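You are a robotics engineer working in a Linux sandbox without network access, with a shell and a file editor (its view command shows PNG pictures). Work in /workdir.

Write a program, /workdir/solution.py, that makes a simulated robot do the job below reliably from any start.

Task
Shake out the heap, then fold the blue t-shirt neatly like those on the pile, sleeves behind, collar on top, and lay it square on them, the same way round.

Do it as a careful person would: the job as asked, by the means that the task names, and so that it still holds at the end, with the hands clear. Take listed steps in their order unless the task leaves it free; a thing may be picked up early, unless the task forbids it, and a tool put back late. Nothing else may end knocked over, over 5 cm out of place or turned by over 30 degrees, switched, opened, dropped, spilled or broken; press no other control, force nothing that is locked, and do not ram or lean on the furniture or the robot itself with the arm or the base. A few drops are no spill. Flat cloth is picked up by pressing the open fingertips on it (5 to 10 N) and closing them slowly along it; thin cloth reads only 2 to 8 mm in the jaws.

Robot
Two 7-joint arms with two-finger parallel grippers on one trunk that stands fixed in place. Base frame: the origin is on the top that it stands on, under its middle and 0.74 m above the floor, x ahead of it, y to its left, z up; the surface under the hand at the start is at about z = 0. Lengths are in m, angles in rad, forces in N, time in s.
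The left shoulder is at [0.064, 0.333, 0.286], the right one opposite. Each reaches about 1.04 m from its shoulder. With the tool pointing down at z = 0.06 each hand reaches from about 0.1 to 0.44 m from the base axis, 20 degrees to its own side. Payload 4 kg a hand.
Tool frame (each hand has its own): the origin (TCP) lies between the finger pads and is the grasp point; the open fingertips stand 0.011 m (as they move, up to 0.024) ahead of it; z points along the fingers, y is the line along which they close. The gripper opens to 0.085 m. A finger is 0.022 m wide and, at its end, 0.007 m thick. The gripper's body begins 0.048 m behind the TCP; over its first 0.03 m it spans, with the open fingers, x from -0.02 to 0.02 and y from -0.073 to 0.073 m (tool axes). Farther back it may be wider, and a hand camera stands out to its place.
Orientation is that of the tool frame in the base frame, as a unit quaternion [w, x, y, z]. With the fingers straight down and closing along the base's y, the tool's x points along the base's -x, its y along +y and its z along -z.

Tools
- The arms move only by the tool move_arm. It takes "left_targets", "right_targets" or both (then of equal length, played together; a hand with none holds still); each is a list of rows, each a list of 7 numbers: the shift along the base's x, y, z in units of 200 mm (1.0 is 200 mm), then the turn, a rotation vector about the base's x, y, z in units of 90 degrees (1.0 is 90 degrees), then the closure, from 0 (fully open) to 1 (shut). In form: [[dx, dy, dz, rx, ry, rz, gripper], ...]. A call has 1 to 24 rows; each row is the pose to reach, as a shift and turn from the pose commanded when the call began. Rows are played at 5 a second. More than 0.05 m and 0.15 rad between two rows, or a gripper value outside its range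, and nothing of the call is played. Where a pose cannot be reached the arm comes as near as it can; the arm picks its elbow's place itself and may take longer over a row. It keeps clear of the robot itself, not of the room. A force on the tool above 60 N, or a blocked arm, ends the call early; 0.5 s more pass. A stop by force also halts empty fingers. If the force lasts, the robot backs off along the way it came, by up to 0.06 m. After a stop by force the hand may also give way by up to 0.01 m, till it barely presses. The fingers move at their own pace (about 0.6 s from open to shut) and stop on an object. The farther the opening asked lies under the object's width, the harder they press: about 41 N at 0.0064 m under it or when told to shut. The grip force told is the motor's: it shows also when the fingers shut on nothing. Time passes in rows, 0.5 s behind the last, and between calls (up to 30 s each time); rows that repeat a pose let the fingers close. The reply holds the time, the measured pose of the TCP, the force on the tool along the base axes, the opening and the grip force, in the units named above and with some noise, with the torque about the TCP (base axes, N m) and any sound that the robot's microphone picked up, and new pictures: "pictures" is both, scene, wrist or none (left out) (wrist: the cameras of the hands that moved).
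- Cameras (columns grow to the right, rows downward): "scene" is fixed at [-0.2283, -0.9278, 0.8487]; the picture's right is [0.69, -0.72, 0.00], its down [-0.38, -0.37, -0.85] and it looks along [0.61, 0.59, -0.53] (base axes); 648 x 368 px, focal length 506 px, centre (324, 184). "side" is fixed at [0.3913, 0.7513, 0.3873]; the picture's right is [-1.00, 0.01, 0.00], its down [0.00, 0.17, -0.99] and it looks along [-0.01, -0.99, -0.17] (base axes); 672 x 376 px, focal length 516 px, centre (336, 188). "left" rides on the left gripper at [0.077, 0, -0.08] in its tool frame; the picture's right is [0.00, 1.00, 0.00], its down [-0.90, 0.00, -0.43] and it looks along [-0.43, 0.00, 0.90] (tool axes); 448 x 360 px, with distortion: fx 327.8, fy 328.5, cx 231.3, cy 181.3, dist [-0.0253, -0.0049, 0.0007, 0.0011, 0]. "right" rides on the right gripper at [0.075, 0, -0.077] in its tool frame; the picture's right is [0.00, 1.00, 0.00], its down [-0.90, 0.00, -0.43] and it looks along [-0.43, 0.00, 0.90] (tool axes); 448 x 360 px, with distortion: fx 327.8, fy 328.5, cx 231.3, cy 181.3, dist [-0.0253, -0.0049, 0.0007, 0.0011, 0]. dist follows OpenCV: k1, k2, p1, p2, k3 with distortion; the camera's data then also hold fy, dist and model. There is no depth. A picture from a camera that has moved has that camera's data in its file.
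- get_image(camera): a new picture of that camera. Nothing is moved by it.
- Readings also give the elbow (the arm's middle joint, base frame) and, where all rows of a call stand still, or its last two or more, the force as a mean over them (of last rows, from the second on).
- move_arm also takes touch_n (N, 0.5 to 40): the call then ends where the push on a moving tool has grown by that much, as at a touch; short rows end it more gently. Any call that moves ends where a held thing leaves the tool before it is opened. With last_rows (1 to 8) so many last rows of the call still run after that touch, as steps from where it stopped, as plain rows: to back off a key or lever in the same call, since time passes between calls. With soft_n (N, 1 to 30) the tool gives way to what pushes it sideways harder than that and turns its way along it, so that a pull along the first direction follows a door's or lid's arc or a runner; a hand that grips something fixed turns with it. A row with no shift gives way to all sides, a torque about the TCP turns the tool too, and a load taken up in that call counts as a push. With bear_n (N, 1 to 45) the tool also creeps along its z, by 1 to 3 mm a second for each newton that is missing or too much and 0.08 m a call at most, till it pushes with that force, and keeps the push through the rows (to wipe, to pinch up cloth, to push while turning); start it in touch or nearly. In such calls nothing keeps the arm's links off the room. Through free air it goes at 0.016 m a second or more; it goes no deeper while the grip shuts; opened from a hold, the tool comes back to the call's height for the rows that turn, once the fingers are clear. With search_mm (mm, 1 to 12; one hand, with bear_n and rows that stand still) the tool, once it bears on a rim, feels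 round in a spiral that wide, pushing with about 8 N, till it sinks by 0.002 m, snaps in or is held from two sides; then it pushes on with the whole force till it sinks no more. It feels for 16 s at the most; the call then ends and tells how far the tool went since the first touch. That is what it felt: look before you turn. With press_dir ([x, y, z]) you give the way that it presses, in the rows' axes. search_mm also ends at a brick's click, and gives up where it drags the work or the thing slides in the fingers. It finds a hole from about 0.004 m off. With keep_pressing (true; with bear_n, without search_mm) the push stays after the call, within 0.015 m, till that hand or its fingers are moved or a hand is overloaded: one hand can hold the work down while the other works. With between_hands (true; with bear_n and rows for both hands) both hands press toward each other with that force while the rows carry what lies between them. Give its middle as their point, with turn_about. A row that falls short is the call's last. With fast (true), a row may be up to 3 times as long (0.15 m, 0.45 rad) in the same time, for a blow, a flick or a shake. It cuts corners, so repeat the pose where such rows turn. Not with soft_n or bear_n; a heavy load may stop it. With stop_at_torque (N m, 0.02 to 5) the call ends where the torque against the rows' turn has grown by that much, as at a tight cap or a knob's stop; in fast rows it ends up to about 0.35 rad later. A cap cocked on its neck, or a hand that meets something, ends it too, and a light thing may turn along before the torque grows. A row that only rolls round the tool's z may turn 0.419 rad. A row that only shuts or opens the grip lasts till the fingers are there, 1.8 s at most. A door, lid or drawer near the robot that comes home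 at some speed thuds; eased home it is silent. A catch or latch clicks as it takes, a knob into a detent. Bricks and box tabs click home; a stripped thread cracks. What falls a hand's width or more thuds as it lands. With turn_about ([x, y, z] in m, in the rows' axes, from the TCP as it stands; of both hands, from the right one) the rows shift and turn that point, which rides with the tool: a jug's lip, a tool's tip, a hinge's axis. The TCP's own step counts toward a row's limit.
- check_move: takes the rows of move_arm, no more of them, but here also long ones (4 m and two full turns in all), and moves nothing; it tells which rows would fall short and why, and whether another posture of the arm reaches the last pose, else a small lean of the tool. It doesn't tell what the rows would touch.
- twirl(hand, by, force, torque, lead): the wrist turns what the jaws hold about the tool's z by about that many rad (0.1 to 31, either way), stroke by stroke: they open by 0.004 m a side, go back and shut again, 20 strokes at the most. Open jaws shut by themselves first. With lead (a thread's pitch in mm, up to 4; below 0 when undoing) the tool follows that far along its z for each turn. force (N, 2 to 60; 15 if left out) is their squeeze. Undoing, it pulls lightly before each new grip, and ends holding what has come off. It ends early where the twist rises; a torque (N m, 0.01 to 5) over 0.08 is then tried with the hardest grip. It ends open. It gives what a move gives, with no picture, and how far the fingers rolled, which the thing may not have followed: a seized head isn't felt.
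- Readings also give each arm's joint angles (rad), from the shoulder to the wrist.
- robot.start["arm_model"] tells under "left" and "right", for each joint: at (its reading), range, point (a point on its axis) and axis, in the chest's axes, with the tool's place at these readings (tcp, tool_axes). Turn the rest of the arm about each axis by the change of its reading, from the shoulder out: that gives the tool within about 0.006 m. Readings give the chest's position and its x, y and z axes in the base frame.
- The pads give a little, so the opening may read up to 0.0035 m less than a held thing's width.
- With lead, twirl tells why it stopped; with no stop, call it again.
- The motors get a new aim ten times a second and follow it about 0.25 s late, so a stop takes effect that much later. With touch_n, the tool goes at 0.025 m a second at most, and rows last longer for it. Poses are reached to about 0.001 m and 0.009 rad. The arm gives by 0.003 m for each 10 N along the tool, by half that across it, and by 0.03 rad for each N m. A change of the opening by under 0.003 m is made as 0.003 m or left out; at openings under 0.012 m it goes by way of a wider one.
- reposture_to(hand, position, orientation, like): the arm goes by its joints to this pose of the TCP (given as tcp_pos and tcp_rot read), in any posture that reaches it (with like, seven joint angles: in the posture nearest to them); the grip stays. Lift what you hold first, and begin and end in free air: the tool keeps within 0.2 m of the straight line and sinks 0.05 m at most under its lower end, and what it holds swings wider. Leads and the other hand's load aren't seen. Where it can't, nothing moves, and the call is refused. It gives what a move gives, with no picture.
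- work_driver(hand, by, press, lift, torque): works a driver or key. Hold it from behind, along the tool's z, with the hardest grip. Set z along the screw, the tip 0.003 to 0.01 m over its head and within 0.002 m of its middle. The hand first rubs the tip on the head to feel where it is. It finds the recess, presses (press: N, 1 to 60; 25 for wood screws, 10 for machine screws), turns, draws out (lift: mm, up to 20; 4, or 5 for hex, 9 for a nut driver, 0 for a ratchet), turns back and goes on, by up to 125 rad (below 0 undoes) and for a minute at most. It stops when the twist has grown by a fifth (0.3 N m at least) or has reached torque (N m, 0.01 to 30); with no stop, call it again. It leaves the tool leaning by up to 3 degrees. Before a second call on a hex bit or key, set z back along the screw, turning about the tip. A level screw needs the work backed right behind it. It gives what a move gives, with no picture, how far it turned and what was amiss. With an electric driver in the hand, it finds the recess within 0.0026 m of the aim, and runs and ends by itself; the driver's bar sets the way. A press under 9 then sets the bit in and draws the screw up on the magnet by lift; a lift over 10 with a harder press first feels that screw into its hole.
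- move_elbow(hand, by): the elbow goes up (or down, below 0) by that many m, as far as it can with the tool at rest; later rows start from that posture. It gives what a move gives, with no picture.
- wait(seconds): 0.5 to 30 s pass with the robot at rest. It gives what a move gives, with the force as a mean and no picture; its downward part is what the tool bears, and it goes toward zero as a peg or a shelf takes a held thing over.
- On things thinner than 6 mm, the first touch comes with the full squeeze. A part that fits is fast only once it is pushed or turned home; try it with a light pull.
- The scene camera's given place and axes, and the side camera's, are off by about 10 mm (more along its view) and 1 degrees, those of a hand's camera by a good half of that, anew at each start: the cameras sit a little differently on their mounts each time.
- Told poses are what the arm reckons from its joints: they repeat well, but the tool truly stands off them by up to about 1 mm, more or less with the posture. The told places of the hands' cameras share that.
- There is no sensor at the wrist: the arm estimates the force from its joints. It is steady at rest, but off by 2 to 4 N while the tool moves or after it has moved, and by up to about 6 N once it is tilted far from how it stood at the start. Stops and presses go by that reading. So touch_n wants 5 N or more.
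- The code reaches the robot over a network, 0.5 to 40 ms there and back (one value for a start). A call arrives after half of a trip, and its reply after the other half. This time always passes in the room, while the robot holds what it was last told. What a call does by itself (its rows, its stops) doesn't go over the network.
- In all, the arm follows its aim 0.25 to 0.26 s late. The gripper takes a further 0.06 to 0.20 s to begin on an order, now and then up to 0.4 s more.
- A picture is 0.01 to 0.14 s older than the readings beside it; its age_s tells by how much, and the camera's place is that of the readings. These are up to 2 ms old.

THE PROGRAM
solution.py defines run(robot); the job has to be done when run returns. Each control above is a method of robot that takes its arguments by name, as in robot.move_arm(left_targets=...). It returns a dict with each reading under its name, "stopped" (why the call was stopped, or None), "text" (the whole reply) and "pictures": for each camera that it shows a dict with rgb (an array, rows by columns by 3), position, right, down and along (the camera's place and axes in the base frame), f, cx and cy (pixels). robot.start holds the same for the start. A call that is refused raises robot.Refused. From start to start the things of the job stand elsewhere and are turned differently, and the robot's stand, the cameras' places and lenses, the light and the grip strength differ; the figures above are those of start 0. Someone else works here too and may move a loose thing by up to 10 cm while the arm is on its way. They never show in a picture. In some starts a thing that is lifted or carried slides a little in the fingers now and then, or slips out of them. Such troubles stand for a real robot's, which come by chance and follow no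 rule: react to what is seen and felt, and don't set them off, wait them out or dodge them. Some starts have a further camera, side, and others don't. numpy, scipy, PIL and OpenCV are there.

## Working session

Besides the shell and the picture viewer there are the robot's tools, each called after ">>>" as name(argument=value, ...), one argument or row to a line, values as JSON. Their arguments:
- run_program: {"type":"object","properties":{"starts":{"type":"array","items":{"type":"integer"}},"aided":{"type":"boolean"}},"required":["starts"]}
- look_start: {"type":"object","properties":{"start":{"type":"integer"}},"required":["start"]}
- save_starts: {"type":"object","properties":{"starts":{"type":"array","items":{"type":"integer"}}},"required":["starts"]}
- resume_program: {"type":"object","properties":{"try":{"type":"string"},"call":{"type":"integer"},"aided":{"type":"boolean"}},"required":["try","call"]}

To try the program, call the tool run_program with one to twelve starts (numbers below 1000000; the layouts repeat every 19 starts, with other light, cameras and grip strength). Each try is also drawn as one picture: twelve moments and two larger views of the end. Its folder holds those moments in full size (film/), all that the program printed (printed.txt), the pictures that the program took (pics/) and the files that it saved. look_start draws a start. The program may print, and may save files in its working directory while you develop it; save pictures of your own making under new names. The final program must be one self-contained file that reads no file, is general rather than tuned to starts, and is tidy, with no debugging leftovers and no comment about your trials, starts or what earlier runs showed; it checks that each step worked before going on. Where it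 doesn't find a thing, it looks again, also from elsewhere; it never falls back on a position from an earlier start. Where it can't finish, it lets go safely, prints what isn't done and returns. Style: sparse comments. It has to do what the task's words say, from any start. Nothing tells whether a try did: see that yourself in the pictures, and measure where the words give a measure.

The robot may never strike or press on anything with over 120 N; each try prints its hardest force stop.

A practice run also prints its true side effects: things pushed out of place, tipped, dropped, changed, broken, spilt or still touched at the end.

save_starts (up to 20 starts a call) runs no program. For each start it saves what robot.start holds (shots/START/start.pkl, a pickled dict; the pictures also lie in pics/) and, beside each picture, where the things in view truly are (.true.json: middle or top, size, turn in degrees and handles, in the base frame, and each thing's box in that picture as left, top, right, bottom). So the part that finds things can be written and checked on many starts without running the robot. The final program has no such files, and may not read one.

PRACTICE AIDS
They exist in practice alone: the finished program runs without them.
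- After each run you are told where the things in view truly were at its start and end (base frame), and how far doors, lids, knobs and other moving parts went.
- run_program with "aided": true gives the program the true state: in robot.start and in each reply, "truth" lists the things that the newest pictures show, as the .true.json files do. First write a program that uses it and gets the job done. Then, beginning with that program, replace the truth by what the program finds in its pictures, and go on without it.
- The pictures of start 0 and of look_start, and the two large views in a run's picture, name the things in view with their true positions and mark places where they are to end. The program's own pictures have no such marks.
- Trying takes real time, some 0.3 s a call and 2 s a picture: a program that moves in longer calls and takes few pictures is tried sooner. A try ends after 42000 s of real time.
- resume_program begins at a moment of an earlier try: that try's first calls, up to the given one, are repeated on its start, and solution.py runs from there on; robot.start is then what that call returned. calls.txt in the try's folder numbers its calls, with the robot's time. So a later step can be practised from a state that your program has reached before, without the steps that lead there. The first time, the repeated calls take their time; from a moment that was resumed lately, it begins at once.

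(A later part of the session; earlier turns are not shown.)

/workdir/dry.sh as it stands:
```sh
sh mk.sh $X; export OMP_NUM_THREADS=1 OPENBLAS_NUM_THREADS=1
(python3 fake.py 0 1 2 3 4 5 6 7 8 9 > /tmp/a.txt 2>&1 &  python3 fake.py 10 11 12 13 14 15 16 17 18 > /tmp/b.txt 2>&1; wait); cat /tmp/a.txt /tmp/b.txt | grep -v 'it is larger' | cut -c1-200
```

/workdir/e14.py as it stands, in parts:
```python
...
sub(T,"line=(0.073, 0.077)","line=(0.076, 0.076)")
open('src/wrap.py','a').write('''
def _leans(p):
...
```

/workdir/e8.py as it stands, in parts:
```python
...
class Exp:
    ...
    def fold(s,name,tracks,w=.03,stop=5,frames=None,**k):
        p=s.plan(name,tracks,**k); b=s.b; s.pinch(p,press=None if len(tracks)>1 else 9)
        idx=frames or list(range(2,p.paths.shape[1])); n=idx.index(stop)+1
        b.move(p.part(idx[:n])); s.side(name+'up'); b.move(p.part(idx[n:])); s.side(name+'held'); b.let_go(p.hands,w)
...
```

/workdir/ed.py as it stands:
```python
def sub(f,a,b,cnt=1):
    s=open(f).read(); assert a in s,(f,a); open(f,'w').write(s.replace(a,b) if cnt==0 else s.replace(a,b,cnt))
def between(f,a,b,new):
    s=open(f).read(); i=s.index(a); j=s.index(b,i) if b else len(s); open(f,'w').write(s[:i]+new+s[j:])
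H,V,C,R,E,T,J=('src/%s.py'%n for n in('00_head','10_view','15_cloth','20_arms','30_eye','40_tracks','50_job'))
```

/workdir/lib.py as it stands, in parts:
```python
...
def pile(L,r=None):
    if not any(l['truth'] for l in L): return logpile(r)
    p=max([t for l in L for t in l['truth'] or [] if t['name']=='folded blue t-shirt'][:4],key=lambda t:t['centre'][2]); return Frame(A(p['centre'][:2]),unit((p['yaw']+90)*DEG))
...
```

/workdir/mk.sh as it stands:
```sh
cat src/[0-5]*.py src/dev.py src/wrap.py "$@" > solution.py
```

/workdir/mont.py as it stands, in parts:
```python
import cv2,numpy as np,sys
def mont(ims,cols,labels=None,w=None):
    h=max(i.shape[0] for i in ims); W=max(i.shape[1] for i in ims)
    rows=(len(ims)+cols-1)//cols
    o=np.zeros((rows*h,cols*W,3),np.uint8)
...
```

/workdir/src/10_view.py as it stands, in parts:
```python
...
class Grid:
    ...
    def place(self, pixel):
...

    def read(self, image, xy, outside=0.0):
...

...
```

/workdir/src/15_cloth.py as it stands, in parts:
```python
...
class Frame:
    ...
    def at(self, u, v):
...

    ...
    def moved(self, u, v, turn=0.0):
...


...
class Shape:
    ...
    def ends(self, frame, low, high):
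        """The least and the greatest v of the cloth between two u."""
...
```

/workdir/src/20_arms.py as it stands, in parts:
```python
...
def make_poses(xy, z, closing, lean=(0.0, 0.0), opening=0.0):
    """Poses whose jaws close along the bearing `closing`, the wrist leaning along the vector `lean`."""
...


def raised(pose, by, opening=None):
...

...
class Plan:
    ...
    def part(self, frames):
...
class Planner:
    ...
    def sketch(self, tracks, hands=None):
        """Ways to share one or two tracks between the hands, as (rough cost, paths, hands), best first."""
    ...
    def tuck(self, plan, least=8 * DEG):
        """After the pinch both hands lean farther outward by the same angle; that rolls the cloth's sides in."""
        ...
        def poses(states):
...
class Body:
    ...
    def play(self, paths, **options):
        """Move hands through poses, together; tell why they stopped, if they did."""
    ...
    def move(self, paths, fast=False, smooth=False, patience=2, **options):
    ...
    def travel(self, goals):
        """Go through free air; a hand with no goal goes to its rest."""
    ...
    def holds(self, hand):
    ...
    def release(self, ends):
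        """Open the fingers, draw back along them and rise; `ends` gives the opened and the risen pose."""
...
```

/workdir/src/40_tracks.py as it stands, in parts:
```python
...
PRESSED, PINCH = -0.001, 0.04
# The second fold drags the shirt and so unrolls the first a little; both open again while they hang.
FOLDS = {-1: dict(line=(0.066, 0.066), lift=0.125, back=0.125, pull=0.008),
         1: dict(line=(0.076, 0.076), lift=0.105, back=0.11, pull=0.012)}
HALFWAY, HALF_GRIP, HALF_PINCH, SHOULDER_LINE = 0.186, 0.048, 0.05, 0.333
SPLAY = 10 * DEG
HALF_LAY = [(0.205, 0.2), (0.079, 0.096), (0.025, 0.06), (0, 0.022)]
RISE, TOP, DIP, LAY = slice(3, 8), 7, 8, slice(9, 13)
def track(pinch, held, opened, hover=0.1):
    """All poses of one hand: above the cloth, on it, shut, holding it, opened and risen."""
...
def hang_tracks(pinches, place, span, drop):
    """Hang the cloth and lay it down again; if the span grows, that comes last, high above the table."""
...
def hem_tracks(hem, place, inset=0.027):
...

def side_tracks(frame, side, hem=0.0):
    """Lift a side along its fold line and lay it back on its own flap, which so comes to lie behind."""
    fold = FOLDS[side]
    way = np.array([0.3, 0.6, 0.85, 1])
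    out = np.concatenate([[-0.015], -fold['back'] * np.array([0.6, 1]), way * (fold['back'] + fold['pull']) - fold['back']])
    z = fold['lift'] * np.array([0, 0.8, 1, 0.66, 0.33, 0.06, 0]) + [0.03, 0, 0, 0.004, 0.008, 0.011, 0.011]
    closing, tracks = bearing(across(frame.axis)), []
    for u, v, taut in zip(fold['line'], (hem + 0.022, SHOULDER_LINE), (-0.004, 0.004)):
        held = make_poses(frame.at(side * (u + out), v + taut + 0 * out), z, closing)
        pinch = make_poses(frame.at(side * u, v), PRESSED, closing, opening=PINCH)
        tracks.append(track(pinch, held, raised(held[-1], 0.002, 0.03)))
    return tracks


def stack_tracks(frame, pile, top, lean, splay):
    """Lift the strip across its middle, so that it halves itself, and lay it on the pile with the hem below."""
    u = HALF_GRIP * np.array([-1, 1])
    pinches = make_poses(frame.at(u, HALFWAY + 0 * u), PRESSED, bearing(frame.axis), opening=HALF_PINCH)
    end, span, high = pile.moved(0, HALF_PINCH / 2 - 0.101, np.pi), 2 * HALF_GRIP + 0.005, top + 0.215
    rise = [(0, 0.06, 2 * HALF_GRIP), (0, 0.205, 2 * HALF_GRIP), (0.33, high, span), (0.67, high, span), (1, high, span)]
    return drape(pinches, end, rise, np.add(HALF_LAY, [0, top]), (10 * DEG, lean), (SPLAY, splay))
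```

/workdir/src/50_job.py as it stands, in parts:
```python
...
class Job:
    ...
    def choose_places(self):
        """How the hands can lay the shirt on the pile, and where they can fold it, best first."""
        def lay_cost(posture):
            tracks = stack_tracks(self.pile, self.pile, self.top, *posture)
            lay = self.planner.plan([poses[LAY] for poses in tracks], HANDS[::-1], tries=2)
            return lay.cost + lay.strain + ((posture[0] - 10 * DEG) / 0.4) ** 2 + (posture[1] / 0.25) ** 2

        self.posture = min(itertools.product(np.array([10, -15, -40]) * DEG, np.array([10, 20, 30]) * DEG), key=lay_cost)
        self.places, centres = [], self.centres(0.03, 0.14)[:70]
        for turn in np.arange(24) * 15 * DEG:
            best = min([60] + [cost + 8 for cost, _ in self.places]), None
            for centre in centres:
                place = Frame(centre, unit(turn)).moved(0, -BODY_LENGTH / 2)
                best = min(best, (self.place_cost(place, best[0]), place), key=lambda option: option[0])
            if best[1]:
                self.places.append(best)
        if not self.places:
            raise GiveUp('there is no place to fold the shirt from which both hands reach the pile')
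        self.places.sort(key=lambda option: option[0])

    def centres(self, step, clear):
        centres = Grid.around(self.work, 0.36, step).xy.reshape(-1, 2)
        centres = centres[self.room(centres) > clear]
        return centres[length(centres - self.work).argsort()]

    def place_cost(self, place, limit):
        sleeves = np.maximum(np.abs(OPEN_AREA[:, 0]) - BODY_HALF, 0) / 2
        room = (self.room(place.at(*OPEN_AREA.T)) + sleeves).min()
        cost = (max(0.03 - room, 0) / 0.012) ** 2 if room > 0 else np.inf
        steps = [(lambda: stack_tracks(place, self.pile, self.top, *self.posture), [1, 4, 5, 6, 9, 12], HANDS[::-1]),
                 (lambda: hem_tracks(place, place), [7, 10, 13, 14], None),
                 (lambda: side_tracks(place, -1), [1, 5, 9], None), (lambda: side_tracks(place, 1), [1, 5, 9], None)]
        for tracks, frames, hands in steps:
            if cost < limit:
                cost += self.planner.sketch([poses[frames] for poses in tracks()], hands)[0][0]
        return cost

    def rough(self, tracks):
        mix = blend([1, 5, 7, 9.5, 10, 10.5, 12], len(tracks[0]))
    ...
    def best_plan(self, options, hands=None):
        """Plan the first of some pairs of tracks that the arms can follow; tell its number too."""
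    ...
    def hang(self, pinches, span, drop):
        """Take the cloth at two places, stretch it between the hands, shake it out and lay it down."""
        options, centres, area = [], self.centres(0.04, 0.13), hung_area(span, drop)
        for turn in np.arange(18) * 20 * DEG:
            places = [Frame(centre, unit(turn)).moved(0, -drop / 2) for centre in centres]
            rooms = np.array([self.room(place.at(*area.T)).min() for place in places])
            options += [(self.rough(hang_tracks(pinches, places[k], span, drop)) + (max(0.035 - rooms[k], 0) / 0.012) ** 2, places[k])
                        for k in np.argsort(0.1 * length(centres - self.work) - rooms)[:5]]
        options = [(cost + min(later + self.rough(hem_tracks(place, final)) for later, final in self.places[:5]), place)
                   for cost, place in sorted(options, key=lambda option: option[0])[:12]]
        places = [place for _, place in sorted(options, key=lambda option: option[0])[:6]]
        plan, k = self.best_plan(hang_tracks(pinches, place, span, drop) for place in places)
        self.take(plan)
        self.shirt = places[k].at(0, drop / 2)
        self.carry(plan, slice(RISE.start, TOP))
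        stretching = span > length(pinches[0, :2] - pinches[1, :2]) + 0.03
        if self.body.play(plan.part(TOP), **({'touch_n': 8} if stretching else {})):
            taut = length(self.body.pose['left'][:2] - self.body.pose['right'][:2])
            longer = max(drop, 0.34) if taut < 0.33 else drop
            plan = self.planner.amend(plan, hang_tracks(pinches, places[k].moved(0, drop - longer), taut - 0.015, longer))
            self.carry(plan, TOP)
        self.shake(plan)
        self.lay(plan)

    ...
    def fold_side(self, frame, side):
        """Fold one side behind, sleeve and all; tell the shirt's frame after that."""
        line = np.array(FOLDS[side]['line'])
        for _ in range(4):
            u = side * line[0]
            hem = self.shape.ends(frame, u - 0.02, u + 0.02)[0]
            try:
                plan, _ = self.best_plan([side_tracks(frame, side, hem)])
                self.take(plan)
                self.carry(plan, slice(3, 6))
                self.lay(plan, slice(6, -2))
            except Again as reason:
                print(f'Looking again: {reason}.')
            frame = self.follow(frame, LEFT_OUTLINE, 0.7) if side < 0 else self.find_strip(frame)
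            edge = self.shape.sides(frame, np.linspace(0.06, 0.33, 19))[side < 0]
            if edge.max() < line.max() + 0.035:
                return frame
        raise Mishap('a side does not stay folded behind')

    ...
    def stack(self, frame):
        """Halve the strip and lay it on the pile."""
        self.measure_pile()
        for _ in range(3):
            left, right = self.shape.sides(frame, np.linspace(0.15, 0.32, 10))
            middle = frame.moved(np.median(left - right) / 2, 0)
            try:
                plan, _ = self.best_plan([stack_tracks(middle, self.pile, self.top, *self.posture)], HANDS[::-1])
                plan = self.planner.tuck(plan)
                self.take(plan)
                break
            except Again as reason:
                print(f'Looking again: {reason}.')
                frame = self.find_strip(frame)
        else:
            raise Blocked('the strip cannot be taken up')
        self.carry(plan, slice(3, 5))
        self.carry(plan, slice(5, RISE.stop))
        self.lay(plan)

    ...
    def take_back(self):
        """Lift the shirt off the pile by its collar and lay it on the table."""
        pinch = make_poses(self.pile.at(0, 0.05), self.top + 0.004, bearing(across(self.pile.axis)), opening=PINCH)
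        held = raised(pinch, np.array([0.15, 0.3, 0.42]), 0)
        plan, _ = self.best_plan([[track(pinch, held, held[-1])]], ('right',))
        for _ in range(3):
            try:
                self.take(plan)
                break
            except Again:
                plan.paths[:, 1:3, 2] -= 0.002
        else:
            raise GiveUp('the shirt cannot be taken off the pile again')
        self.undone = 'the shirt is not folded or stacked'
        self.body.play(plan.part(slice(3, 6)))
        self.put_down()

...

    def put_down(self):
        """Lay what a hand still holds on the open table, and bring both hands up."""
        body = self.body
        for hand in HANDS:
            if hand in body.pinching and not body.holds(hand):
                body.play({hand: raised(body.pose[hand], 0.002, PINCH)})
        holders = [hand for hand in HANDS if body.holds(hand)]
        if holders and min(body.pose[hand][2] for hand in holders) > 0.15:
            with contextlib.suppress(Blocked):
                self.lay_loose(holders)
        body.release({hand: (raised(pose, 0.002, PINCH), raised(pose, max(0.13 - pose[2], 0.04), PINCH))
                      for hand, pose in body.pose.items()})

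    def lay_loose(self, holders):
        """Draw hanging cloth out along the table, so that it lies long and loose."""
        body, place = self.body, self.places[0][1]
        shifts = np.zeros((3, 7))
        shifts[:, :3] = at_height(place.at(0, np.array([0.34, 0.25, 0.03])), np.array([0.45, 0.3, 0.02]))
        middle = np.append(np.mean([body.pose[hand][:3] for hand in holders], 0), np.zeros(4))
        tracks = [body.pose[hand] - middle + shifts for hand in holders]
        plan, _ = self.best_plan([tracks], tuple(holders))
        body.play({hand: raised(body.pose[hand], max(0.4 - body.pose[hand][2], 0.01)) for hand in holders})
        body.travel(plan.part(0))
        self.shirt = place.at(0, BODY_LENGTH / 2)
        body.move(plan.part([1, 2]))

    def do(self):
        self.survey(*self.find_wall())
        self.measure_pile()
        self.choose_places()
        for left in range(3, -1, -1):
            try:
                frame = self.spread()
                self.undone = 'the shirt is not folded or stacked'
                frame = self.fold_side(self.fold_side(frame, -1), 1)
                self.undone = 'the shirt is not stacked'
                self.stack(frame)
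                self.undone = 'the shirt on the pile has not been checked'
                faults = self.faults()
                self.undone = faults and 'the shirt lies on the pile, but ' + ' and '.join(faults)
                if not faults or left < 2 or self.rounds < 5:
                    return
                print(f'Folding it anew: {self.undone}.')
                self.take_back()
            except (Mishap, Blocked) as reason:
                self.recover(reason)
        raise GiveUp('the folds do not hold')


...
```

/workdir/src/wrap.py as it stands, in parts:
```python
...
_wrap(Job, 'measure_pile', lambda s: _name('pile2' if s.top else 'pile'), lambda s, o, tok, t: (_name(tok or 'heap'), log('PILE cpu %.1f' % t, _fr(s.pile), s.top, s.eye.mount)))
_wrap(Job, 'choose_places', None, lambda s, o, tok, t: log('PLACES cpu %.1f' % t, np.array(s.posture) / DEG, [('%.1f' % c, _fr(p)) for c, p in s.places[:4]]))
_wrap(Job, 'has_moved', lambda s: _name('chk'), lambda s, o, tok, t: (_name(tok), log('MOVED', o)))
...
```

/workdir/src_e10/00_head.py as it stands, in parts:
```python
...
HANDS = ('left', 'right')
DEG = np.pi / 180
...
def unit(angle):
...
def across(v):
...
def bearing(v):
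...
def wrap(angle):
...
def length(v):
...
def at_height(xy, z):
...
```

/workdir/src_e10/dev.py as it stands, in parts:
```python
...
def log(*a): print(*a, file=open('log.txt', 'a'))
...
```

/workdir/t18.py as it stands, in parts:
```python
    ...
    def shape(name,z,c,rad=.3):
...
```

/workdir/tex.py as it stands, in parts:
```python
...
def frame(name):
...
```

```bash
cd /workdir; cat > e16.py <<'E'
from ed import *
sub(J,'''        plan, k = self.best_plan(hang_tracks(pinches, place, span, drop) for place in places)
''','''        places += [place.moved(0, -0.012) for place in places]
        plan, k = self.best_plan(hang_tracks(pinches, place, span, drop) for place in places)
''')
open(T,'w').write(open(T).read() and '') if False else None
s=open(T).read().rstrip('\n')+'''


def lone_track(frame, pile, top, base):
    """The same for a single hand, which carries the strip round its arm's column."""
    closing, high = bearing(frame.axis), top + 0.215
    pinch = make_poses(frame.at(0, HALFWAY), PRESSED, closing, opening=HALF_PINCH)
    way, z = np.array([(0.17, 0.215), (0.17, 0.178), *HALF_LAY[1:]]).T
    places = pile.at(0 * way, way + FOLD_END)
    first, last = bearing(np.array([pinch[:2], places[0]]) - base)
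    turn, shares = last - first + wrap(bearing(pile.axis) - closing - last + first), np.arange(1, 4) / 4
    held = np.vstack([raised(pinch, np.array([0.06, high]), 0),
                      make_poses(base + 0.22 * unit(first + shares * (last - first)), high, closing + shares * turn),
                      make_poses(places, top + z, closing + turn, np.outer([0, 0, 4, 9, 10], -DEG * pile.axis))])
    return track(pinch, held, raised(held[-1], 0.002, 0.035), hover=0.12)

'''
open(T,'w').write(s)
sub(T,"pile.moved(0, HALF_PINCH / 2 - 0.101, np.pi)","pile.moved(0, FOLD_END, np.pi)")
sub(T,"SPLAY = 10 * DEG\n","SPLAY, FOLD_END = 10 * DEG, -0.076\n")
sub(T,"def side_tracks(frame, side, hem=0.0):","def side_tracks(frame, side, hem=0.0, wider=0.0):")
sub(T,"zip(fold['line'], (hem + 0.022, SHOULDER_LINE), (-0.004, 0.004)):","zip((hem + 0.022, SHOULDER_LINE), (-0.004, 0.004)):")
sub(T,"for u, v, taut in","for v, taut in")
sub(T,"    closing, tracks = bearing(across(frame.axis)), []\n    for v","    u, closing, tracks = fold['line'] + wider, bearing(across(frame.axis)), []\n    for v")
sub(T,"line=(0.066, 0.066)","line=0.066")
sub(T,"line=(0.076, 0.076)","line=0.076")
sub(J,'''        line = np.array(FOLDS[side]['line'])
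        for _ in range(4):
            u = side * line[0]
            hem = self.shape.ends(frame, u - 0.02, u + 0.02)[0]
            try:
                plan, _ = self.best_plan([side_tracks(frame, side, hem)])''','''        line = FOLDS[side]['line']
        for _ in range(4):
            hem = self.shape.ends(frame, side * line - 0.02, side * line + 0.02)[0]
            try:
                plan, _ = self.best_plan([side_tracks(frame, side, hem, wider=0 if self.posture else 0.004)])''')
sub(J,"edge.max() < line.max() + 0.035","edge.max() < line + 0.035")
sub(J,'''        self.posture = min(itertools.product(np.array([10, -15, -40]) * DEG, np.array([10, 20, 30]) * DEG), key=lay_cost)
''','''        postures = itertools.product(np.array([10, -15, -40]) * DEG, np.array([10, 20, 30]) * DEG)
        cost, posture = min((lay_cost(posture), posture) for posture in postures)
        log('LAYCOST', cost)
        self.posture = posture if cost < 30 else None
''')
sub(J,"from which both hands reach the pile","from which the hands reach the pile")
sub(J,'''    def centres(self, step, clear):''','''    def stacking(self, frame):
        """The tracks that take the strip to the pile, and their hands: both, if both reach it."""
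        if self.posture:
            return stack_tracks(frame, self.pile, self.top, *self.posture), HANDS[::-1]
        hand = min(HANDS, key=lambda hand: length(self.planner.arms[hand].base - self.pile.origin))
        return [lone_track(frame, self.pile, self.top, self.planner.arms[hand].base)], (hand,)

    def centres(self, step, clear):''')
between(J,"        steps = [(lambda: stack_tracks","        return cost\n\n    def rough",'''        steps = [(lambda: self.stacking(place), [1, 4, 5, 6, 9, 12]),
                 (lambda: (hem_tracks(place, place), None), [7, 10, 13, 14]),
                 (lambda: (side_tracks(place, -1), None), [1, 5, 9]), (lambda: (side_tracks(place, 1), None), [1, 5, 9])]
        for step, frames in steps:
            if cost < limit:
                tracks, hands = step()
                cost += self.planner.sketch([poses[frames] for poses in tracks], hands)[0][0]
''')
sub(J,'''                plan, _ = self.best_plan([stack_tracks(middle, self.pile, self.top, *self.posture)], HANDS[::-1])
                plan = self.planner.tuck(plan)
''','''                tracks, hands = self.stacking(middle)
                plan, _ = self.best_plan([tracks], hands)
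                plan = self.planner.tuck(plan) if self.posture else plan
''')
sub('src/wrap.py',"np.array(s.posture) / DEG","np.array(s.posture or 0) / DEG")
E
python3 e16.py; sh dry.sh | uniq | cut -c1-150;  for k in $(seq 0 18); do echo $k $(grep -h LAYCOST /tmp/dry/$k/log.txt); done | tr '\n' ' '; grep -v '^#' /tmp/dry/6/log.txt | cut -c1-200 | head -60
```

```text
Stopped: the loose shirt is not to be seen.
Not done: the shirt is not folded or stacked.
0 0 sim 208 s cpu 15 {'gap': (0.048, 97), 'rep': 7} ['0.0', '0.5', '0.0', '0.0', '0.2', '0.1', '0.0']
Stopped: the loose shirt is not to be seen.
Not done: the shirt is not folded or stacked.
1 1 sim 191 s cpu 10 {'rep': 8, 'gap': (0.014, 43), 'lj6': (0.03, 156)} ['0.4', '2.3', '0.0', '0.0', '0.0', '0.1', '0.1']
Stopped: the loose shirt is not to be seen.
Not done: the shirt is not folded or stacked.
2 2 sim 197 s cpu 10 {'rep': 6, 'gap': (0.024, 86)} ['0.4', '0.5', '0.0', '0.0', '0.1', '0.1', '0.1']
Stopped: the loose shirt is not to be seen.
Not done: the shirt is not folded or stacked.
3 3 sim 199 s cpu 13 {'rep': 6, 'gap': (0.027, 61)} ['0.0', '0.0', '0.0', '0.1', '0.1', '0.1', '0.0']
Stopped: the loose shirt is not to be seen.
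Not done: the shirt is not folded or stacked.
4 4 sim 217 s cpu 13 {'rep': 7, 'gap': (0.017, 101), 'lwall': (0.109, 31)} ['0.0', '0.3', '0.0', '0.0', '0.1', '0.1', '0.0']
Stopped: the loose shirt is not to be seen.
Not done: the shirt is not folded or stacked.
5 5 sim 190 s cpu 10 {'rep': 9, 'gap': (0.015, 95), 'lwall': (0.105, 41), 'lj6': (0.03, 156)} ['0.4', '0.4', '0.0', '0.0', '0.0', '0.2', '0.2']
Starting anew: the hands cannot follow the way that the cloth must go.
Stopped: the loose shirt is not to be seen.
6 6 sim 297 s cpu 17 {'rep': 31, 'gap': (-0.001, 68)} ['2.5', '3.6', '0.0', '0.0', '0.0']
Stopped: the loose shirt is not to be seen.
Not done: the shirt is not folded or stacked.
7 7 sim 199 s cpu 13 {'rep': 10, 'gap': (0.019, 24), 'lwall': (0.104, 39)} ['0.0', '0.1', '0.0', '0.8', '0.9', '0.0', '0.0']
Stopped: the loose shirt is not to be seen.
Not done: the shirt is not folded or stacked.
8 8 sim 186 s cpu 11 {'gap': (0.025, 44), 'rep': 5, 'lwall': (0.093, 71), 'lj6': (0.03, 153)} ['0.0', '0.1', '0.0', '0.0', '0.1', '0.1', '0.0']
Stopped: the loose shirt is not to be seen.
Not done: the shirt is not folded or stacked.
9 9 sim 191 s cpu 10 {'gap': (0.018, 91), 'lwall': (0.101, 17), 'rep': 3} ['0.0', '0.3', '0.0', '0.0', '0.1', '0.1', '0.0']
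Stopped: the loose shirt is not to be seen.
Not done: the shirt is not folded or stacked.
10 10 sim 197 s cpu 11 {'rep': 6, 'gap': (0.024, 90), 'lwall': (0.108, 30), 'rj4': (0.0, 44)} ['0.3', '0.5', '0.0', '0.0', '0.1', '0.1', '0.1']
Stopped: the loose shirt is not to be seen.
Not done: the shirt is not folded or stacked.
11 11 sim 185 s cpu 11 {'gap': (0.014, 85), 'lwall': (0.108, 21), 'rep': 4} ['0.0', '0.5', '0.0', '0.0', '0.1', '0.1', '0.1']
Stopped: the loose shirt is not to be seen.
Not done: the shirt is not folded or stacked.
12 12 sim 216 s cpu 13 {'rep': 11, 'gap': (0.015, 53), 'lwall': (0.103, 54), 'rj6': (0.22, 127)} ['0.0', '0.2', '0.0', '0.0', '0.0', '0.0']
Stopped: the loose shirt is not to be seen.
Not done: the shirt is not folded or stacked.
13 13 sim 197 s cpu 12 {'gap': (0.023, 42), 'lwall': (0.102, 37), 'rep': 7} ['0.0', '0.1', '0.0', '0.0', '0.0', '0.0', '2.0']
Stopped: the loose shirt is not to be seen.
Not done: the shirt is not folded or stacked.
14 14 sim 183 s cpu 11 {'gap': (0.016, 83), 'rep': 3, 'lwall': (0.108, 54)} ['0.0', '0.4', '0.0', '0.0', '0.1', '0.1', '0.0']
Stopped: the loose shirt is not to be seen.
Not done: the shirt is not folded or stacked.
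15 15 sim 210 s cpu 16 {'gap': (0.063, 134), 'rep': 7} ['0.1', '0.1', '0.0', '0.1', '0.4', '0.0', '0.0']
Stopped: the loose shirt is not to be seen.
Not done: the shirt is not folded or stacked.
16 16 sim 195 s cpu 12 {'rep': 5, 'gap': (0.028, 87), 'lwall': (0.103, 20)} ['0.0', '0.5', '0.0', '0.0', '0.1', '0.0', '0.0']
Stopped: the loose shirt is not to be seen.
Not done: the shirt is not folded or stacked.
17 17 sim 202 s cpu 11 {'rep': 8, 'gap': (0.015, 84), 'lj6': (0.03, 161)} ['0.0', '0.5', '0.0', '0.0', '0.1', '0.0', '0.0']
Stopped: the loose shirt is not to be seen.
Not done: the shirt is not folded or stacked.
18 18 sim 234 s cpu 15 {'gap': (0.047, 97), 'rep': 17} ['0.0', '0.1', '0.0', '0.1', '0.2', '2.7', '0.0']
0 LAYCOST 3.5353220556813536 1 LAYCOST 1.8606820102763035 2 LAYCOST 2.0618008142518245 3 LAYCOST 11.413916162226508 4 LAYCOST 3.498221993924331 5 LAYCOST 1.84597157756418 6 LAYCOST 120.52455252984839 7 LAYCOST 4.392038477378394 8 LAYCOST 3.494276794291377 9 LAYCOST 2.530625531844615 10 LAYCOST 2.543110897022776 11 LAYCOST 1.8566625756602226 12 LAYCOST 4.594348464605341 13 LAYCOST 2.883255602585065 14 LAYCOST 2.8983317170492606 15 LAYCOST 11.987847986367568 16 LAYCOST 2.6163957095703654 17 LAYCOST 2.8821199477512085 18 LAYCOST 7.19250606292343 FIT PILE_OUTLINE [-0.139 -0.381] -0.8 1.00
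SURVEY cpu 0.9 [-0.139 -0.381] -0.8 [ 0.176 -0.189] (array([ 1.   , -0.009]), np.float64(0.396)) []
FIT PILE_OUTLINE [-0.137 -0.381] -0.4 1.00
PILE cpu 0.5 [-0.137 -0.381] -0.4 0.039736350479065825 [-0.    -0.     0.004 -0.    -0.    -0.   ]
LAYCOST 120.52455252984839
PLACES cpu 0.7 0.0 [('23.2', '[0.23  0.162] -90.0'), ('24.3', '[ 0.23  -0.163] 90.0')]
SEEN cpu 0.4 [ 0.19  -0.186] area 0.0258 [-0.    -0.     0.004 -0.    -0.    -0.   ]
FIT OPEN_OUTLINE None 0.00
FIT HEM_OUTLINE [ 0.18  -0.278] 44.8 0.49
ACTION s1
HANG [ 0.184 -0.091  0.206 -0.285] 0.42 0.27
PLAN cpu 3.6 9 ('left', 'right') strain 2.5 cost 10.6
MOVED False
SEEN cpu 0.4 [ 0.227 -0.016] area 0.0825 [-0.    -0.001  0.004  0.001 -0.001 -0.   ]
FIT OPEN_OUTLINE [0.225 0.214] -93.4 0.55
FIT HEM_OUTLINE [ 0.084 -0.011] -2.5 0.94
ACTION s2
PLAN cpu 0.4 0 ('right', 'left') strain 3.6 cost 6.3
MOVED False
SEEN cpu 0.9 [ 0.234 -0.013] area 0.1053 [ 0.    -0.001  0.004  0.001  0.001  0.   ]
FIT OPEN_OUTLINE [0.222 0.184] -88.3 0.97
FIT HEM_OUTLINE [0.215 0.164] -83.3 0.90
ACTION side0
FRAME [0.222 0.184] -88.3
PLAN cpu 0.1 0 ('left', 'right') strain 0.0 cost 0.9
MOVED False
SEEN cpu 0.4 [ 0.239 -0.008] area 0.0850 [ 0.    -0.001  0.004  0.001  0.001  0.   ]
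FIT LEFT_OUTLINE [0.186 0.186] -86.8 1.00
ACTION side1
FRAME [0.186 0.186] -86.8
PLAN cpu 0.0 0 ('left', 'right') strain 0.0 cost 0.0
MOVED False
SEEN cpu 0.6 [ 0.237 -0.008] area 0.0646 [ 0.    -0.001  0.004  0.001  0.001  0.   ]
ACTION end
FRAME [0.236 0.193] -86.4
FIT PILE_OUTLINE [-0.139 -0.38 ] -0.5 1.00
PILE cpu 0.3 [-0.139 -0.38 ] -0.5 0.039736350479065825 [ 0.    -0.001  0.004  0.001  0.001  0.   ]
PLAN cpu 0.0 0 ('right',) strain 0.0 cost 0.2
MOVED False
FAULTS ['it is larger than those below']
ACTION back
RAISE best_plan Blocked('the hands cannot follow the way that the cloth must go')
RAISE take_back Blocked('the hands cannot follow the way that the cloth must go')
ACTION down
RAISE survey GiveUp('the loose shirt is not to be seen')
RAISE see_shirt GiveUp('the loose shirt is not to be seen')
ACTION down_2
```

```bash
cd /workdir; grep -A22 'ACTION back' /tmp/dry/12/log.txt | cut -c1-220; grep -A30 'ACTION back' /tmp/dry/1/log.txt | cut -c1-220; grep -E '^#(15[4-7])' /tmp/dry/1/log.txt | cut -c1-220; grep -E '^#(6[4-9]) |ACTION' /tmp/dry/6/log.txt | cut -c1-220
```

```text
ACTION back
PLAN cpu 0.1 0 ('right',) strain 0.0 cost 0.8
#113 t=170.4 move_arm r24 5.3s/0 | l [0.174 0.142 0.434] F[0 0 0] w0.0050 q[ 0.4 -0.2 -0.4  1.6 -0.1  1.7  0.2] | r [ 0.583 -0.451  0.172] F[0 0 0] w0.0050 q[ 0.2  0.8  0.8  1.4 -0.5  1.2 -1.6]  
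#114 t=172.4 reposture r0 2.0s/0 | r [ 0.583 -0.451  0.172] F[0 0 0] w0.0050 q[-0.2  0.7  0.   1.4  0.   1.1 -2. ]  
#115 t=173.3 move_arm r2 0.9s/0 | l [0.174 0.142 0.434] F[0 0 0] w0.0050 q[ 0.4 -0.2 -0.4  1.6 -0.1  1.7  0.2] | r [ 0.587 -0.447  0.16 ] F[0 0 0] w0.0050 q[-0.2  0.7  0.1  1.4 -0.   1.1 -2.2]  
MOVED False
#118 t=174.4 move_arm r3 1.1s/0 | r [ 0.587 -0.447  0.06 ] F[0 0 0] w0.0050 q[-0.2  0.8  0.   1.5 -0.1  0.8 -2.2]  
#119 t=175.1 move_arm r1 0.7s/0 | r [ 0.587 -0.447  0.062] F[0 0 0] w0.0050 q[-0.2  0.8  0.   1.5 -0.1  0.8 -2.2]  
#120 t=177.8 move_arm r11 2.7s/0 | r [ 0.584 -0.446  0.482] F[0 0 0] w0.0050 q[-0.2  0.6  0.1  0.5 -0.   1.9 -2.2]  
ACTION down
RAISE best_plan Blocked('the hands cannot follow the way that the cloth must go')
#123 t=178.9 move_arm r3 1.1s/0 | l [0.174 0.142 0.434] F[0 0 0] w0.0050 q[ 0.4 -0.2 -0.4  1.6 -0.1  1.7  0.2] | r [ 0.585 -0.446  0.485] F[0 0 0] w0.0050 q[-0.2  0.6  0.1  0.5 -0.1  2.  -2.2]  
#124 t=179.8 move_arm r2 0.9s/0 | l [0.174 0.142 0.472] F[0 0 0] w0.0050 q[ 0.4 -0.2 -0.4  1.5 -0.1  1.8  0.2] | r [ 0.583 -0.446  0.518] F[0 0 0] w0.0050 q[-0.2  0.7  0.1  0.  -0.1  2.3 -2.3]  
#125 t=181.8 reposture r0 2.0s/0 | r [ 0.583 -0.446  0.518] F[0 0 0] w0.0050 q[-0.2  0.8 -0.  -0.  -0.   2.3 -2.3]  
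#126 t=183.8 reposture r0 2.0s/0 | r [ 0.583 -0.446  0.518] F[0 0 0] w0.0050 q[-0.2  0.8 -0.  -0.  -0.   2.3 -2.3]  
#127 t=184.9 move_arm r3 1.1s/0 | l [0.174 0.142 0.463] F[0 0 0] w0.0050 q[ 0.4 -0.2 -0.4  1.5 -0.1  1.8  0.2] | r [ 0.55  -0.339  0.464] F[0 0 0] w0.0050 q[ 0.   0.4 -0.   0.8  0.1  1.9 -2.3]  
#128 t=187.0 move_arm r8 2.1s/0 | l [0.174 0.142 0.434] F[0 0 0] w0.0050 q[ 0.4 -0.2 -0.4  1.6 -0.1  1.7  0.2] | r [ 0.351 -0.141  0.29 ] F[0 0 0] w0.0050 q[ 0.6  0.3 -0.2  1.6  0.2  1.5 -2.6]  
#130 t=190.7 move_arm r16 3.7s/0 | l [0.174 0.142 0.434] F[0 0 0] w0.0050 q[ 0.4 -0.2 -0.4  1.6 -0.1  1.7  0.2] | r [ 0.312 -0.182  0.29 ] F[0 0 0] w0.0050 q[ 0.5 -0.2 -0.1  2.1  0.1  0.9 -0.4]  
#132 t=192.2 move_arm r5 1.5s/0 | l [0.174 0.142 0.434] F[0 0 0] w0.0050 q[ 0.4 -0.2 -0.4  1.6 -0.1  1.7  0.2] | r [ 0.394 -0.121  0.45 ] F[0 0 0] w0.0050 q[ 0.5  0.   0.3  1.4 -0.4  1.5  0.6]  
#134 t=196.1 move_arm r17 3.9s/0 | l [0.174 0.142 0.434] F[0 0 0] w0.0050 q[ 0.4 -0.2 -0.4  1.6 -0.1  1.7  0.2] | r [ 0.263 -0.027  0.451] F[0 0 0] w0.0050 q[ 0.8  0.2 -0.2  1.2 -0.   1.8  2.2]  
#136 t=201.4 move_arm r24 5.3s/0 | l [0.172 0.154 0.434] F[0 0 0] w0.0050 q[ 0.4 -0.2 -0.4  1.6 -0.1  1.8  0.2] | r [ 0.337 -0.077  0.451] F[0 0 0] w0.0050 q[ 0.9  0.1  0.2  1.3  0.   1.7 -1. ]  
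#137 t=203.5 move_arm r8 2.1s/0 | l [0.174 0.142 0.434] F[0 0 0] w0.0050 q[ 0.4 -0.2 -0.4  1.6 -0.1  1.7  0.2] | r [ 0.346 -0.091  0.451] F[0 0 0] w0.0050 q[ 1.   0.2  0.3  1.2  0.   1.8 -2. ]  
#139 t=206.0 move_arm r10 2.5s/0 | l [0.174 0.142 0.434] F[0 0 0] w0.0050 q[ 0.4 -0.2 -0.4  1.6 -0.1  1.7  0.2] | r [ 0.554 -0.43   0.37 ] F[0 0 0] w0.0050 q[ 0.3  0.4  0.5  1.2  0.1  1.4 -1.1]  
ACTION back
PLAN cpu 0.0 0 ('right',) strain 0.1 cost 0.2
#104 t=144.5 reposture r0 2.0s/0 | r [ 0.367 -0.327  0.31 ] F[0 0 0] w0.0050 q[-0.3  0.   0.   1.8 -0.3  1.3  1.9]  
#105 t=149.8 move_arm r24 5.3s/0 | l [0.046 0.104 0.433] F[0 0 0] w0.0050 q[1.8 0.  0.1 1.5 0.  1.9 0. ] | r [ 0.392 -0.26   0.18 ] F[0 0 0] w0.0050 q[ 0.1  0.3 -0.2  2.   0.1  0.9 -2.1]  
#106 t=150.9 move_arm r3 1.1s/0 | l [0.046 0.104 0.433] F[0 0 0] w0.0050 q[1.8 0.  0.1 1.5 0.  1.9 0. ] | r [ 0.394 -0.252  0.163] F[0 0 0] w0.0050 q[ 0.1  0.3 -0.1  2.1  0.   0.8 -2.4]  
MOVED False
#109 t=152.0 move_arm r3 1.1s/0 | r [ 0.394 -0.252  0.063] F[0 0 0] w0.0050 q[ 0.2  0.5 -0.1  2.2  0.1  0.4 -2.4]  
#110 t=152.7 move_arm r1 0.7s/0 | r [ 0.394 -0.252  0.065] F[0 0 0] w0.0050 q[ 0.2  0.5 -0.1  2.2  0.1  0.5 -2.4]  
#111 t=155.4 move_arm r11 2.7s/0 | r [ 0.392 -0.253  0.485] F[0 0 0] w0.0050 q[ 0.1  0.  -0.1  1.2  0.   1.8 -2.4]  
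ACTION down
PLAN cpu 0.0 0 ('right',) strain 0.1 cost 1.2
#114 t=156.1 move_arm r1 0.7s/0 | r [ 0.392 -0.253  0.495] F[0 0 0] w0.0050 q[ 0.1  0.1 -0.1  1.2  0.   1.8 -2.4]  
#115 t=161.2 move_arm r23 5.1s/0 | l [0.046 0.104 0.433] F[0 0 0] w0.0050 q[1.8 0.  0.1 1.5 0.  1.9 0. ] | r [0.19  0.185 0.474] F[0 0 0] w0.0050 q[ 1.   0.6 -0.8  0.5  0.3  2.  -0.5]  
#116 t=164.1 move_arm r12 2.9s/0 | r [ 0.34  -0.081  0.044] F[0 0 0] w0.0050 q[ 0.4  0.6 -0.5  2.1  0.7  0.5 -0.5]  
#117 t=165.2 move_arm r3 1.1s/0 | l [0.046 0.104 0.436] F[0 0 0] w0.0050 q[1.8 0.  0.1 1.5 0.  2.  0. ] | r [ 0.34  -0.081  0.045] F[0 0 0] w0.0050 q[ 0.4  0.6 -0.5  2.1  0.7  0.5 -0.4]  
#118 t=166.3 move_arm r3 1.1s/0 | l [0.046 0.104 0.471] F[0 0 0] w0.0050 q[1.8 0.  0.1 1.4 0.  2.1 0. ] | r [ 0.34  -0.081  0.152] F[0 0 0] w0.0050 q[ 0.2  0.4 -0.7  2.   0.5  0.8 -0.2]  
#119 t=168.0 move_arm r6 1.7s/0 | l [0.046 0.104 0.433] F[0 0 0] w0.0050 q[1.8 0.  0.1 1.5 0.  1.9 0. ] | r [0.245 0.033 0.35 ] F[0 0 0] w0.0050 q[ 0.2  0.1 -1.   1.7  0.1  1.1 -0.1]  
#121 t=169.9 move_arm r7 1.9s/0 | l [0.046 0.104 0.433] F[0 0 0] w0.0050 q[1.8 0.  0.1 1.5 0.  1.9 0. ] | r [0.267 0.044 0.324] F[0 0 0] w0.0050 q[ 0.   0.4 -1.1  1.6  0.1  1.2  0.8]  
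#122 t=171.9 reposture r0 2.0s/0 | r [0.267 0.044 0.324] F[0 0 0] w0.0050 q[ 0.9  0.2  0.   1.6 -0.3  1.2  1.2]  
#123 t=174.2 move_arm r9 2.3s/0 | l [0.046 0.104 0.433] F[0 0 0] w0.0050 q[1.8 0.  0.1 1.5 0.  1.9 0. ] | r [0.294 0.061 0.29 ] F[0 0 0] w0.0050 q[ 0.8  0.5 -0.2  1.3 -0.2  1.5  2.2]  
#125 t=175.7 move_arm r5 1.5s/0 | l [0.046 0.104 0.433] F[0 0 0] w0.0050 q[1.8 0.  0.1 1.5 0.  1.9 0. ] | r [ 0.265 -0.026  0.451] F[0 0 0] w0.0050 q[ 0.8  0.2 -0.2  1.2 -0.   1.8  2.2]  
#127 t=179.6 move_arm r17 3.9s/0 | l [0.046 0.104 0.433] F[0 0 0] w0.0050 q[1.8 0.  0.1 1.5 0.  1.9 0. ] | r [ 0.311 -0.047  0.451] F[0 0 0] w0.0050 q[ 0.8 -0.1 -0.1  1.5  0.   1.4 -0.1]  
#129 t=181.3 move_arm r6 1.7s/0 | l [0.046 0.104 0.433] F[0 0 0] w0.0050 q[1.8 0.  0.1 1.5 0.  1.9 0. ] | r [ 0.348 -0.306  0.451] F[0 0 0] w0.0050 q[ 0.5 -0.3  0.5  1.6 -0.1  1.5  0.7]  
#131 t=182.0 move_arm r1 0.7s/0 | l [0.046 0.104 0.433] F[0 0 0] w0.0050 q[1.8 0.  0.1 1.5 0.  1.9 0. ] | r [ 0.348 -0.306  0.451] F[0 0 0] w0.0050 q[ 0.5 -0.3  0.5  1.6 -0.1  1.5  0.7]  
#133 t=182.7 move_arm r1 0.7s/0 | l [0.046 0.104 0.433] F[0 0 0] w0.0050 q[1.8 0.  0.1 1.5 0.  1.9 0. ] | r [ 0.348 -0.306  0.451] F[0 0 0] w0.0050 q[ 0.5 -0.3  0.5  1.6 -0.1  1.5  0.7]  
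#135 t=183.4 move_arm r1 0.7s/0 | l [0.046 0.104 0.433] F[0 0 0] w0.0050 q[1.8 0.  0.1 1.5 0.  1.9 0. ] | r [ 0.348 -0.306  0.451] F[0 0 0] w0.0050 q[ 0.5 -0.3  0.5  1.6 -0.1  1.5  0.7]  
#137 t=184.1 move_arm r1 0.7s/0 | l [0.046 0.104 0.433] F[0 0 0] w0.0050 q[1.8 0.  0.1 1.5 0.  1.9 0. ] | r [ 0.348 -0.306  0.451] F[0 0 0] w0.0050 q[ 0.5 -0.3  0.5  1.6 -0.1  1.5  0.7]  
#139 t=184.8 move_arm r1 0.7s/0 | l [0.046 0.104 0.433] F[0 0 0] w0.0050 q[1.8 0.  0.1 1.5 0.  1.9 0. ] | r [ 0.348 -0.306  0.451] F[0 0 0] w0.0050 q[ 0.5 -0.3  0.5  1.6 -0.1  1.5  0.7]  
#141 t=185.5 move_arm r1 0.7s/0 | l [0.046 0.104 0.433] F[0 0 0] w0.0050 q[1.8 0.  0.1 1.5 0.  1.9 0. ] | r [ 0.348 -0.306  0.451] F[0 0 0] w0.0050 q[ 0.5 -0.3  0.5  1.6 -0.1  1.5  0.7]  
#143 t=186.2 move_arm r1 0.7s/0 | l [0.046 0.104 0.433] F[0 0 0] w0.0050 q[1.8 0.  0.1 1.5 0.  1.9 0. ] | r [ 0.348 -0.306  0.451] F[0 0 0] w0.0050 q[ 0.5 -0.3  0.5  1.6 -0.1  1.5  0.7]  
#145 t=186.9 move_arm r1 0.7s/0 | l [0.046 0.104 0.433] F[0 0 0] w0.0050 q[1.8 0.  0.1 1.5 0.  1.9 0. ] | r [ 0.348 -0.306  0.451] F[0 0 0] w0.0050 q[ 0.5 -0.3  0.5  1.6 -0.1  1.5  0.7]  
#155 t=190.1 move_arm r3 1.1s/0 | l [0.046 0.104 0.436] F[0 0 0] w0.0050 q[1.8 0.  0.1 1.5 0.  2.  0. ] | r [ 0.345 -0.308  0.466] F[0 0 0] w0.0050 q[ 0.5 -0.2  0.5  1.6 -0.1  1.6  0.7]  
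#156 t=191.0 move_arm r2 0.9s/0 | l [0.046 0.104 0.471] F[0 0 0] w0.0050 q[1.8 0.  0.1 1.4 0.  2.1 0. ] | r [ 0.345 -0.308  0.501] F[0 0 0] w0.0050 q[ 0.5 -0.2  0.5  1.4 -0.1  1.7  0.7]  
ACTION s1
ACTION s2
#64 t=110.4 move_arm r5 1.5s/0 fast | l [ 0.348 -0.259  0.43 ] F[0 0 0] w0.0050 q[1.3 0.7 0.2 0.5 0.1 1.7 2. ] | r [ 0.102 -0.256  0.431] F[0 0 0] w0.0050 q[ 1.4 -0.4 -0.   1.8  0.1  2.  -1.3]  
#65 t=111.5 move_arm r3 1.1s/0 | l [ 0.348 -0.197  0.335] F[0 0 0] w0.0050 q[1.3 0.6 0.2 1.  0.2 1.4 1.9] | r [ 0.102 -0.192  0.336] F[0 0 0] w0.0050 q[ 1.4 -0.2 -0.   2.   0.1  1.6 -1.4]  
#66 t=113.5 reposture r0 2.0s/0 | l [ 0.348 -0.197  0.335] F[0 0 0] w0.0050 q[1.2 0.6 0.  1.  0.3 1.4 1.8]  
#67 t=116.2 move_arm r11 2.7s/0 | l [0.348 0.115 0.035] F[0 0 0] w0.0050 q[ 1.2  0.6  0.5  2.4  0.8 -0.   1.5] | r [0.101 0.117 0.036] F[0 0 0] w0.0050 q[ 1.6  0.7  0.   1.8  0.2  0.7 -1.6]  
#68 t=117.3 move_arm r3 1.1s/0 | l [0.349 0.135 0.024] F[0 0 0] w0.0050 q[ 1.2  0.7  0.6  2.4  0.8 -0.1  1.5] | r [0.102 0.137 0.024] F[0 0 0] w0.0050 q[ 1.6  0.8  0.   1.7  0.2  0.7 -1.6]  
#69 t=118.2 move_arm r2 0.9s/0 | l [0.349 0.135 0.101] F[0 0 0] w0.0050 q[1.  0.4 0.2 2.4 0.7 0.2 1.6] | r [0.101 0.135 0.102] F[0 0 0] w0.0050 q[ 1.6  0.6  0.   1.7  0.2  0.8 -1.7]  
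ACTION side0
ACTION side1
ACTION end
ACTION back
ACTION down
ACTION down_2
```

```bash
cd /workdir; cat > e17.py <<'E'
from ed import *
between(J,"    def put_down(self):","    def do(self):",'''    def put_down(self):
        """Lay what a hand still holds on the open table, and bring both hands up."""
        body = self.body
        for hand in HANDS:
            if hand in body.pinching and not body.holds(hand):
                body.play({hand: raised(body.pose[hand], 0.002, PINCH)})
        holders = tuple(hand for hand in HANDS if body.holds(hand))
        if holders and min(body.pose[hand][2] for hand in holders) > 0.15:
            try:
                self.lay_loose(holders)
            except Blocked:
                body.play({hand: raised(body.pose[hand], 0.15 - body.pose[hand][2]) for hand in holders}, touch_n=10)
        ends = {hand: (raised(pose, 0.002, PINCH), raised(pose, max(0.13 - pose[2], 0.04), PINCH))
                for hand, pose in body.pose.items() if hand in body.pinching or pose[2] < 0.13}
        if ends:
            body.release(ends)

    def lay_loose(self, holders):
        """Draw hanging cloth out along the table, so that it lies long and loose."""
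        body = self.body
        grips = np.array([body.pose[hand] for hand in holders])
        grips[:, :3] -= grips[:, :3].mean(0)
        ways = [at_height(place.at(0, np.array(way)), np.array([0.42, 0.3, 0.02]))
                for way in ([0.34, 0.25, 0.03], [0.04, 0.13, 0.35], [0.27, 0.22, 0.1]) for _, place in self.places[:2]]
        plan, k = self.best_plan((grips[:, None] + np.pad(way, ((0, 0), (0, 4))) for way in ways), holders)
        body.play({hand: raised(body.pose[hand], max(0.4 - body.pose[hand][2], 0)) for hand in holders})
        body.travel(plan.part(0))
        self.shirt = ways[k][::2, :2].mean(0)
        body.move(plan.part([1, 2]))

''')
sub(J,"np.array([0.15, 0.3, 0.42]), 0)\n        plan, _ = self.best_plan([[track(pinch, held, held[-1])]], ('right',))","np.array([0.15, 0.37]), 0)\n        plan, _ = self.best_plan([[track(pinch, held, held[-1])[:-2]]], (self.nearest_hand(),))")
sub(J,"self.body.play(plan.part(slice(3, 6)))","self.body.play(plan.part([3, 4]))")
sub(J,'''        hand = min(HANDS, key=lambda hand: length(self.planner.arms[hand].base - self.pile.origin))
        return [lone_track(frame, self.pile, self.top, self.planner.arms[hand].base)], (hand,)
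''','''        hand = self.nearest_hand()
        return [lone_track(frame, self.pile, self.top, self.planner.arms[hand].base)], (hand,)

    def nearest_hand(self):
        return min(HANDS, key=lambda hand: length(self.planner.arms[hand].base - self.pile.origin))
''')
sub(J,"        log('LAYCOST', cost)\n","")
E
python3 e17.py; sh dry.sh | grep -v -e 'loose shirt is not' -e 'not folded or stacked'| cut -c1-170; python3 t15.py 015_start590 015_start592 015_start597 015_start601 015_start604 015_start605 | cut -c1-200
```

```text
0 0 sim 206 s cpu 15 {'gap': (0.048, 97), 'rep': 7} ['0.0', '0.5', '0.0', '0.0', '0.2', '0.0', '0.0']
1 1 sim 188 s cpu 11 {'rep': 8, 'gap': (0.014, 43)} ['0.4', '2.3', '0.0', '0.0', '0.0', '0.0', '0.0']
2 2 sim 195 s cpu 10 {'rep': 6, 'gap': (0.024, 86)} ['0.4', '0.5', '0.0', '0.0', '0.1', '0.0', '0.0']
3 3 sim 196 s cpu 13 {'rep': 6, 'gap': (0.027, 61)} ['0.0', '0.0', '0.0', '0.1', '0.1', '0.0', '0.0']
4 4 sim 214 s cpu 14 {'rep': 7, 'gap': (0.017, 101), 'lwall': (0.109, 31)} ['0.0', '0.3', '0.0', '0.0', '0.1', '0.0', '0.0']
5 5 sim 185 s cpu 10 {'rep': 9, 'gap': (0.015, 95), 'lwall': (0.105, 41)} ['0.4', '0.4', '0.0', '0.0', '0.0', '0.2', '0.2']
6 6 sim 312 s cpu 17 {'rep': 32, 'gap': (-0.001, 68)} ['2.5', '3.6', '0.0', '0.0', '0.0', '0.1', '0.0']
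7 7 sim 204 s cpu 13 {'rep': 10, 'gap': (0.019, 24), 'lwall': (0.104, 39)} ['0.0', '0.1', '0.0', '0.8', '0.9', '0.0', '0.0']
8 8 sim 184 s cpu 11 {'gap': (0.025, 44), 'rep': 5, 'lwall': (0.093, 71)} ['0.0', '0.1', '0.0', '0.0', '0.1', '0.0', '0.0']
9 9 sim 189 s cpu 10 {'gap': (0.018, 91), 'lwall': (0.101, 17), 'rep': 3} ['0.0', '0.3', '0.0', '0.0', '0.1', '0.0', '0.0']
10 10 sim 194 s cpu 10 {'rep': 6, 'gap': (0.024, 90), 'lwall': (0.108, 30), 'rj4': (0.0, 44)} ['0.3', '0.5', '0.0', '0.0', '0.1', '0.0', '0.0']
11 11 sim 182 s cpu 11 {'gap': (0.014, 85), 'lwall': (0.108, 21), 'rep': 4} ['0.0', '0.5', '0.0', '0.0', '0.1', '0.0', '0.0']
12 12 sim 211 s cpu 13 {'rep': 10, 'gap': (0.015, 53), 'lwall': (0.103, 54)} ['0.0', '0.2', '0.0', '0.0', '0.0', '0.0', '1.6']
13 13 sim 202 s cpu 12 {'gap': (0.023, 42), 'lwall': (0.102, 37), 'rep': 7} ['0.0', '0.1', '0.0', '0.0', '0.0', '0.0', '0.6']
14 14 sim 191 s cpu 11 {'gap': (0.016, 83), 'rep': 4, 'lwall': (0.108, 54)} ['0.0', '0.4', '0.0', '0.0', '0.1', '0.0', '0.0']
15 15 sim 208 s cpu 16 {'gap': (0.063, 134), 'rep': 7} ['0.1', '0.1', '0.0', '0.1', '0.4', '0.0', '0.0']
16 16 sim 193 s cpu 12 {'rep': 5, 'gap': (0.028, 87), 'lwall': (0.103, 20)} ['0.0', '0.5', '0.0', '0.0', '0.1', '0.0', '0.0']
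17 17 sim 206 s cpu 11 {'rep': 8, 'gap': (0.015, 84)} ['0.0', '0.5', '0.0', '0.0', '0.1', '0.0', '0.0']
18 18 sim 227 s cpu 15 {'gap': (0.047, 97), 'rep': 15} ['0.0', '0.1', '0.0', '0.1', '0.2', '0.0', '0.0']
015_start590 corners [[75, -95], [90, 89], [-86, 84], [-66, -95]] own [[-26, 67], [34, 70], [-7, 26], [8, 32]] neck [9, 99] top 0.08 {'lies_open': 0.28}
015_start592 corners [[75, -99], [105, 73], [-95, 78], [-82, -88]] own [[-19, 67], [52, 58], [18, 42], [0, 39]] neck [6, 89] top 0.076 {'lies_open': 0.29}
015_start597 corners [[87, 79], [-94, 77], [-75, -95], [73, -97]] own [[-48, 68], [54, 54], [24, 28], [-6, 33]] neck [-5, 86] top 0.078 {'lies_open': 0.28}
015_start601 corners [[87, 90], [-83, 87], [-78, -89], [74, -90]] own [[-56, 71], [51, 57], [3, 24], [-26, 47]] neck [2, 95] top 0.078 {'lies_open': 0.28}
015_start604 corners [[77, 93], [-110, 77], [-78, -95], [68, -97]] own [[-56, 68], [34, 44], [26, 34], [-13, 64]] neck [2, 98] top 0.078 {'lies_open': 0.3}
015_start605 corners [[67, -92], [94, 84], [-73, 89], [-78, -84]] own [[-35, 73], [53, 72], [-2, 31], [-21, 49]] neck [12, 92] top 0.079 {'lies_open': 0.27}
{'name': 'folded blue t-shirt', 'centre': [0.426, -0.424, 0.03], 'size': [0.18, 0.199, 0.02], 'yaw': -43.0, 'tilt': 0, 'foot_top_z': [0.02, 0.041]}
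```

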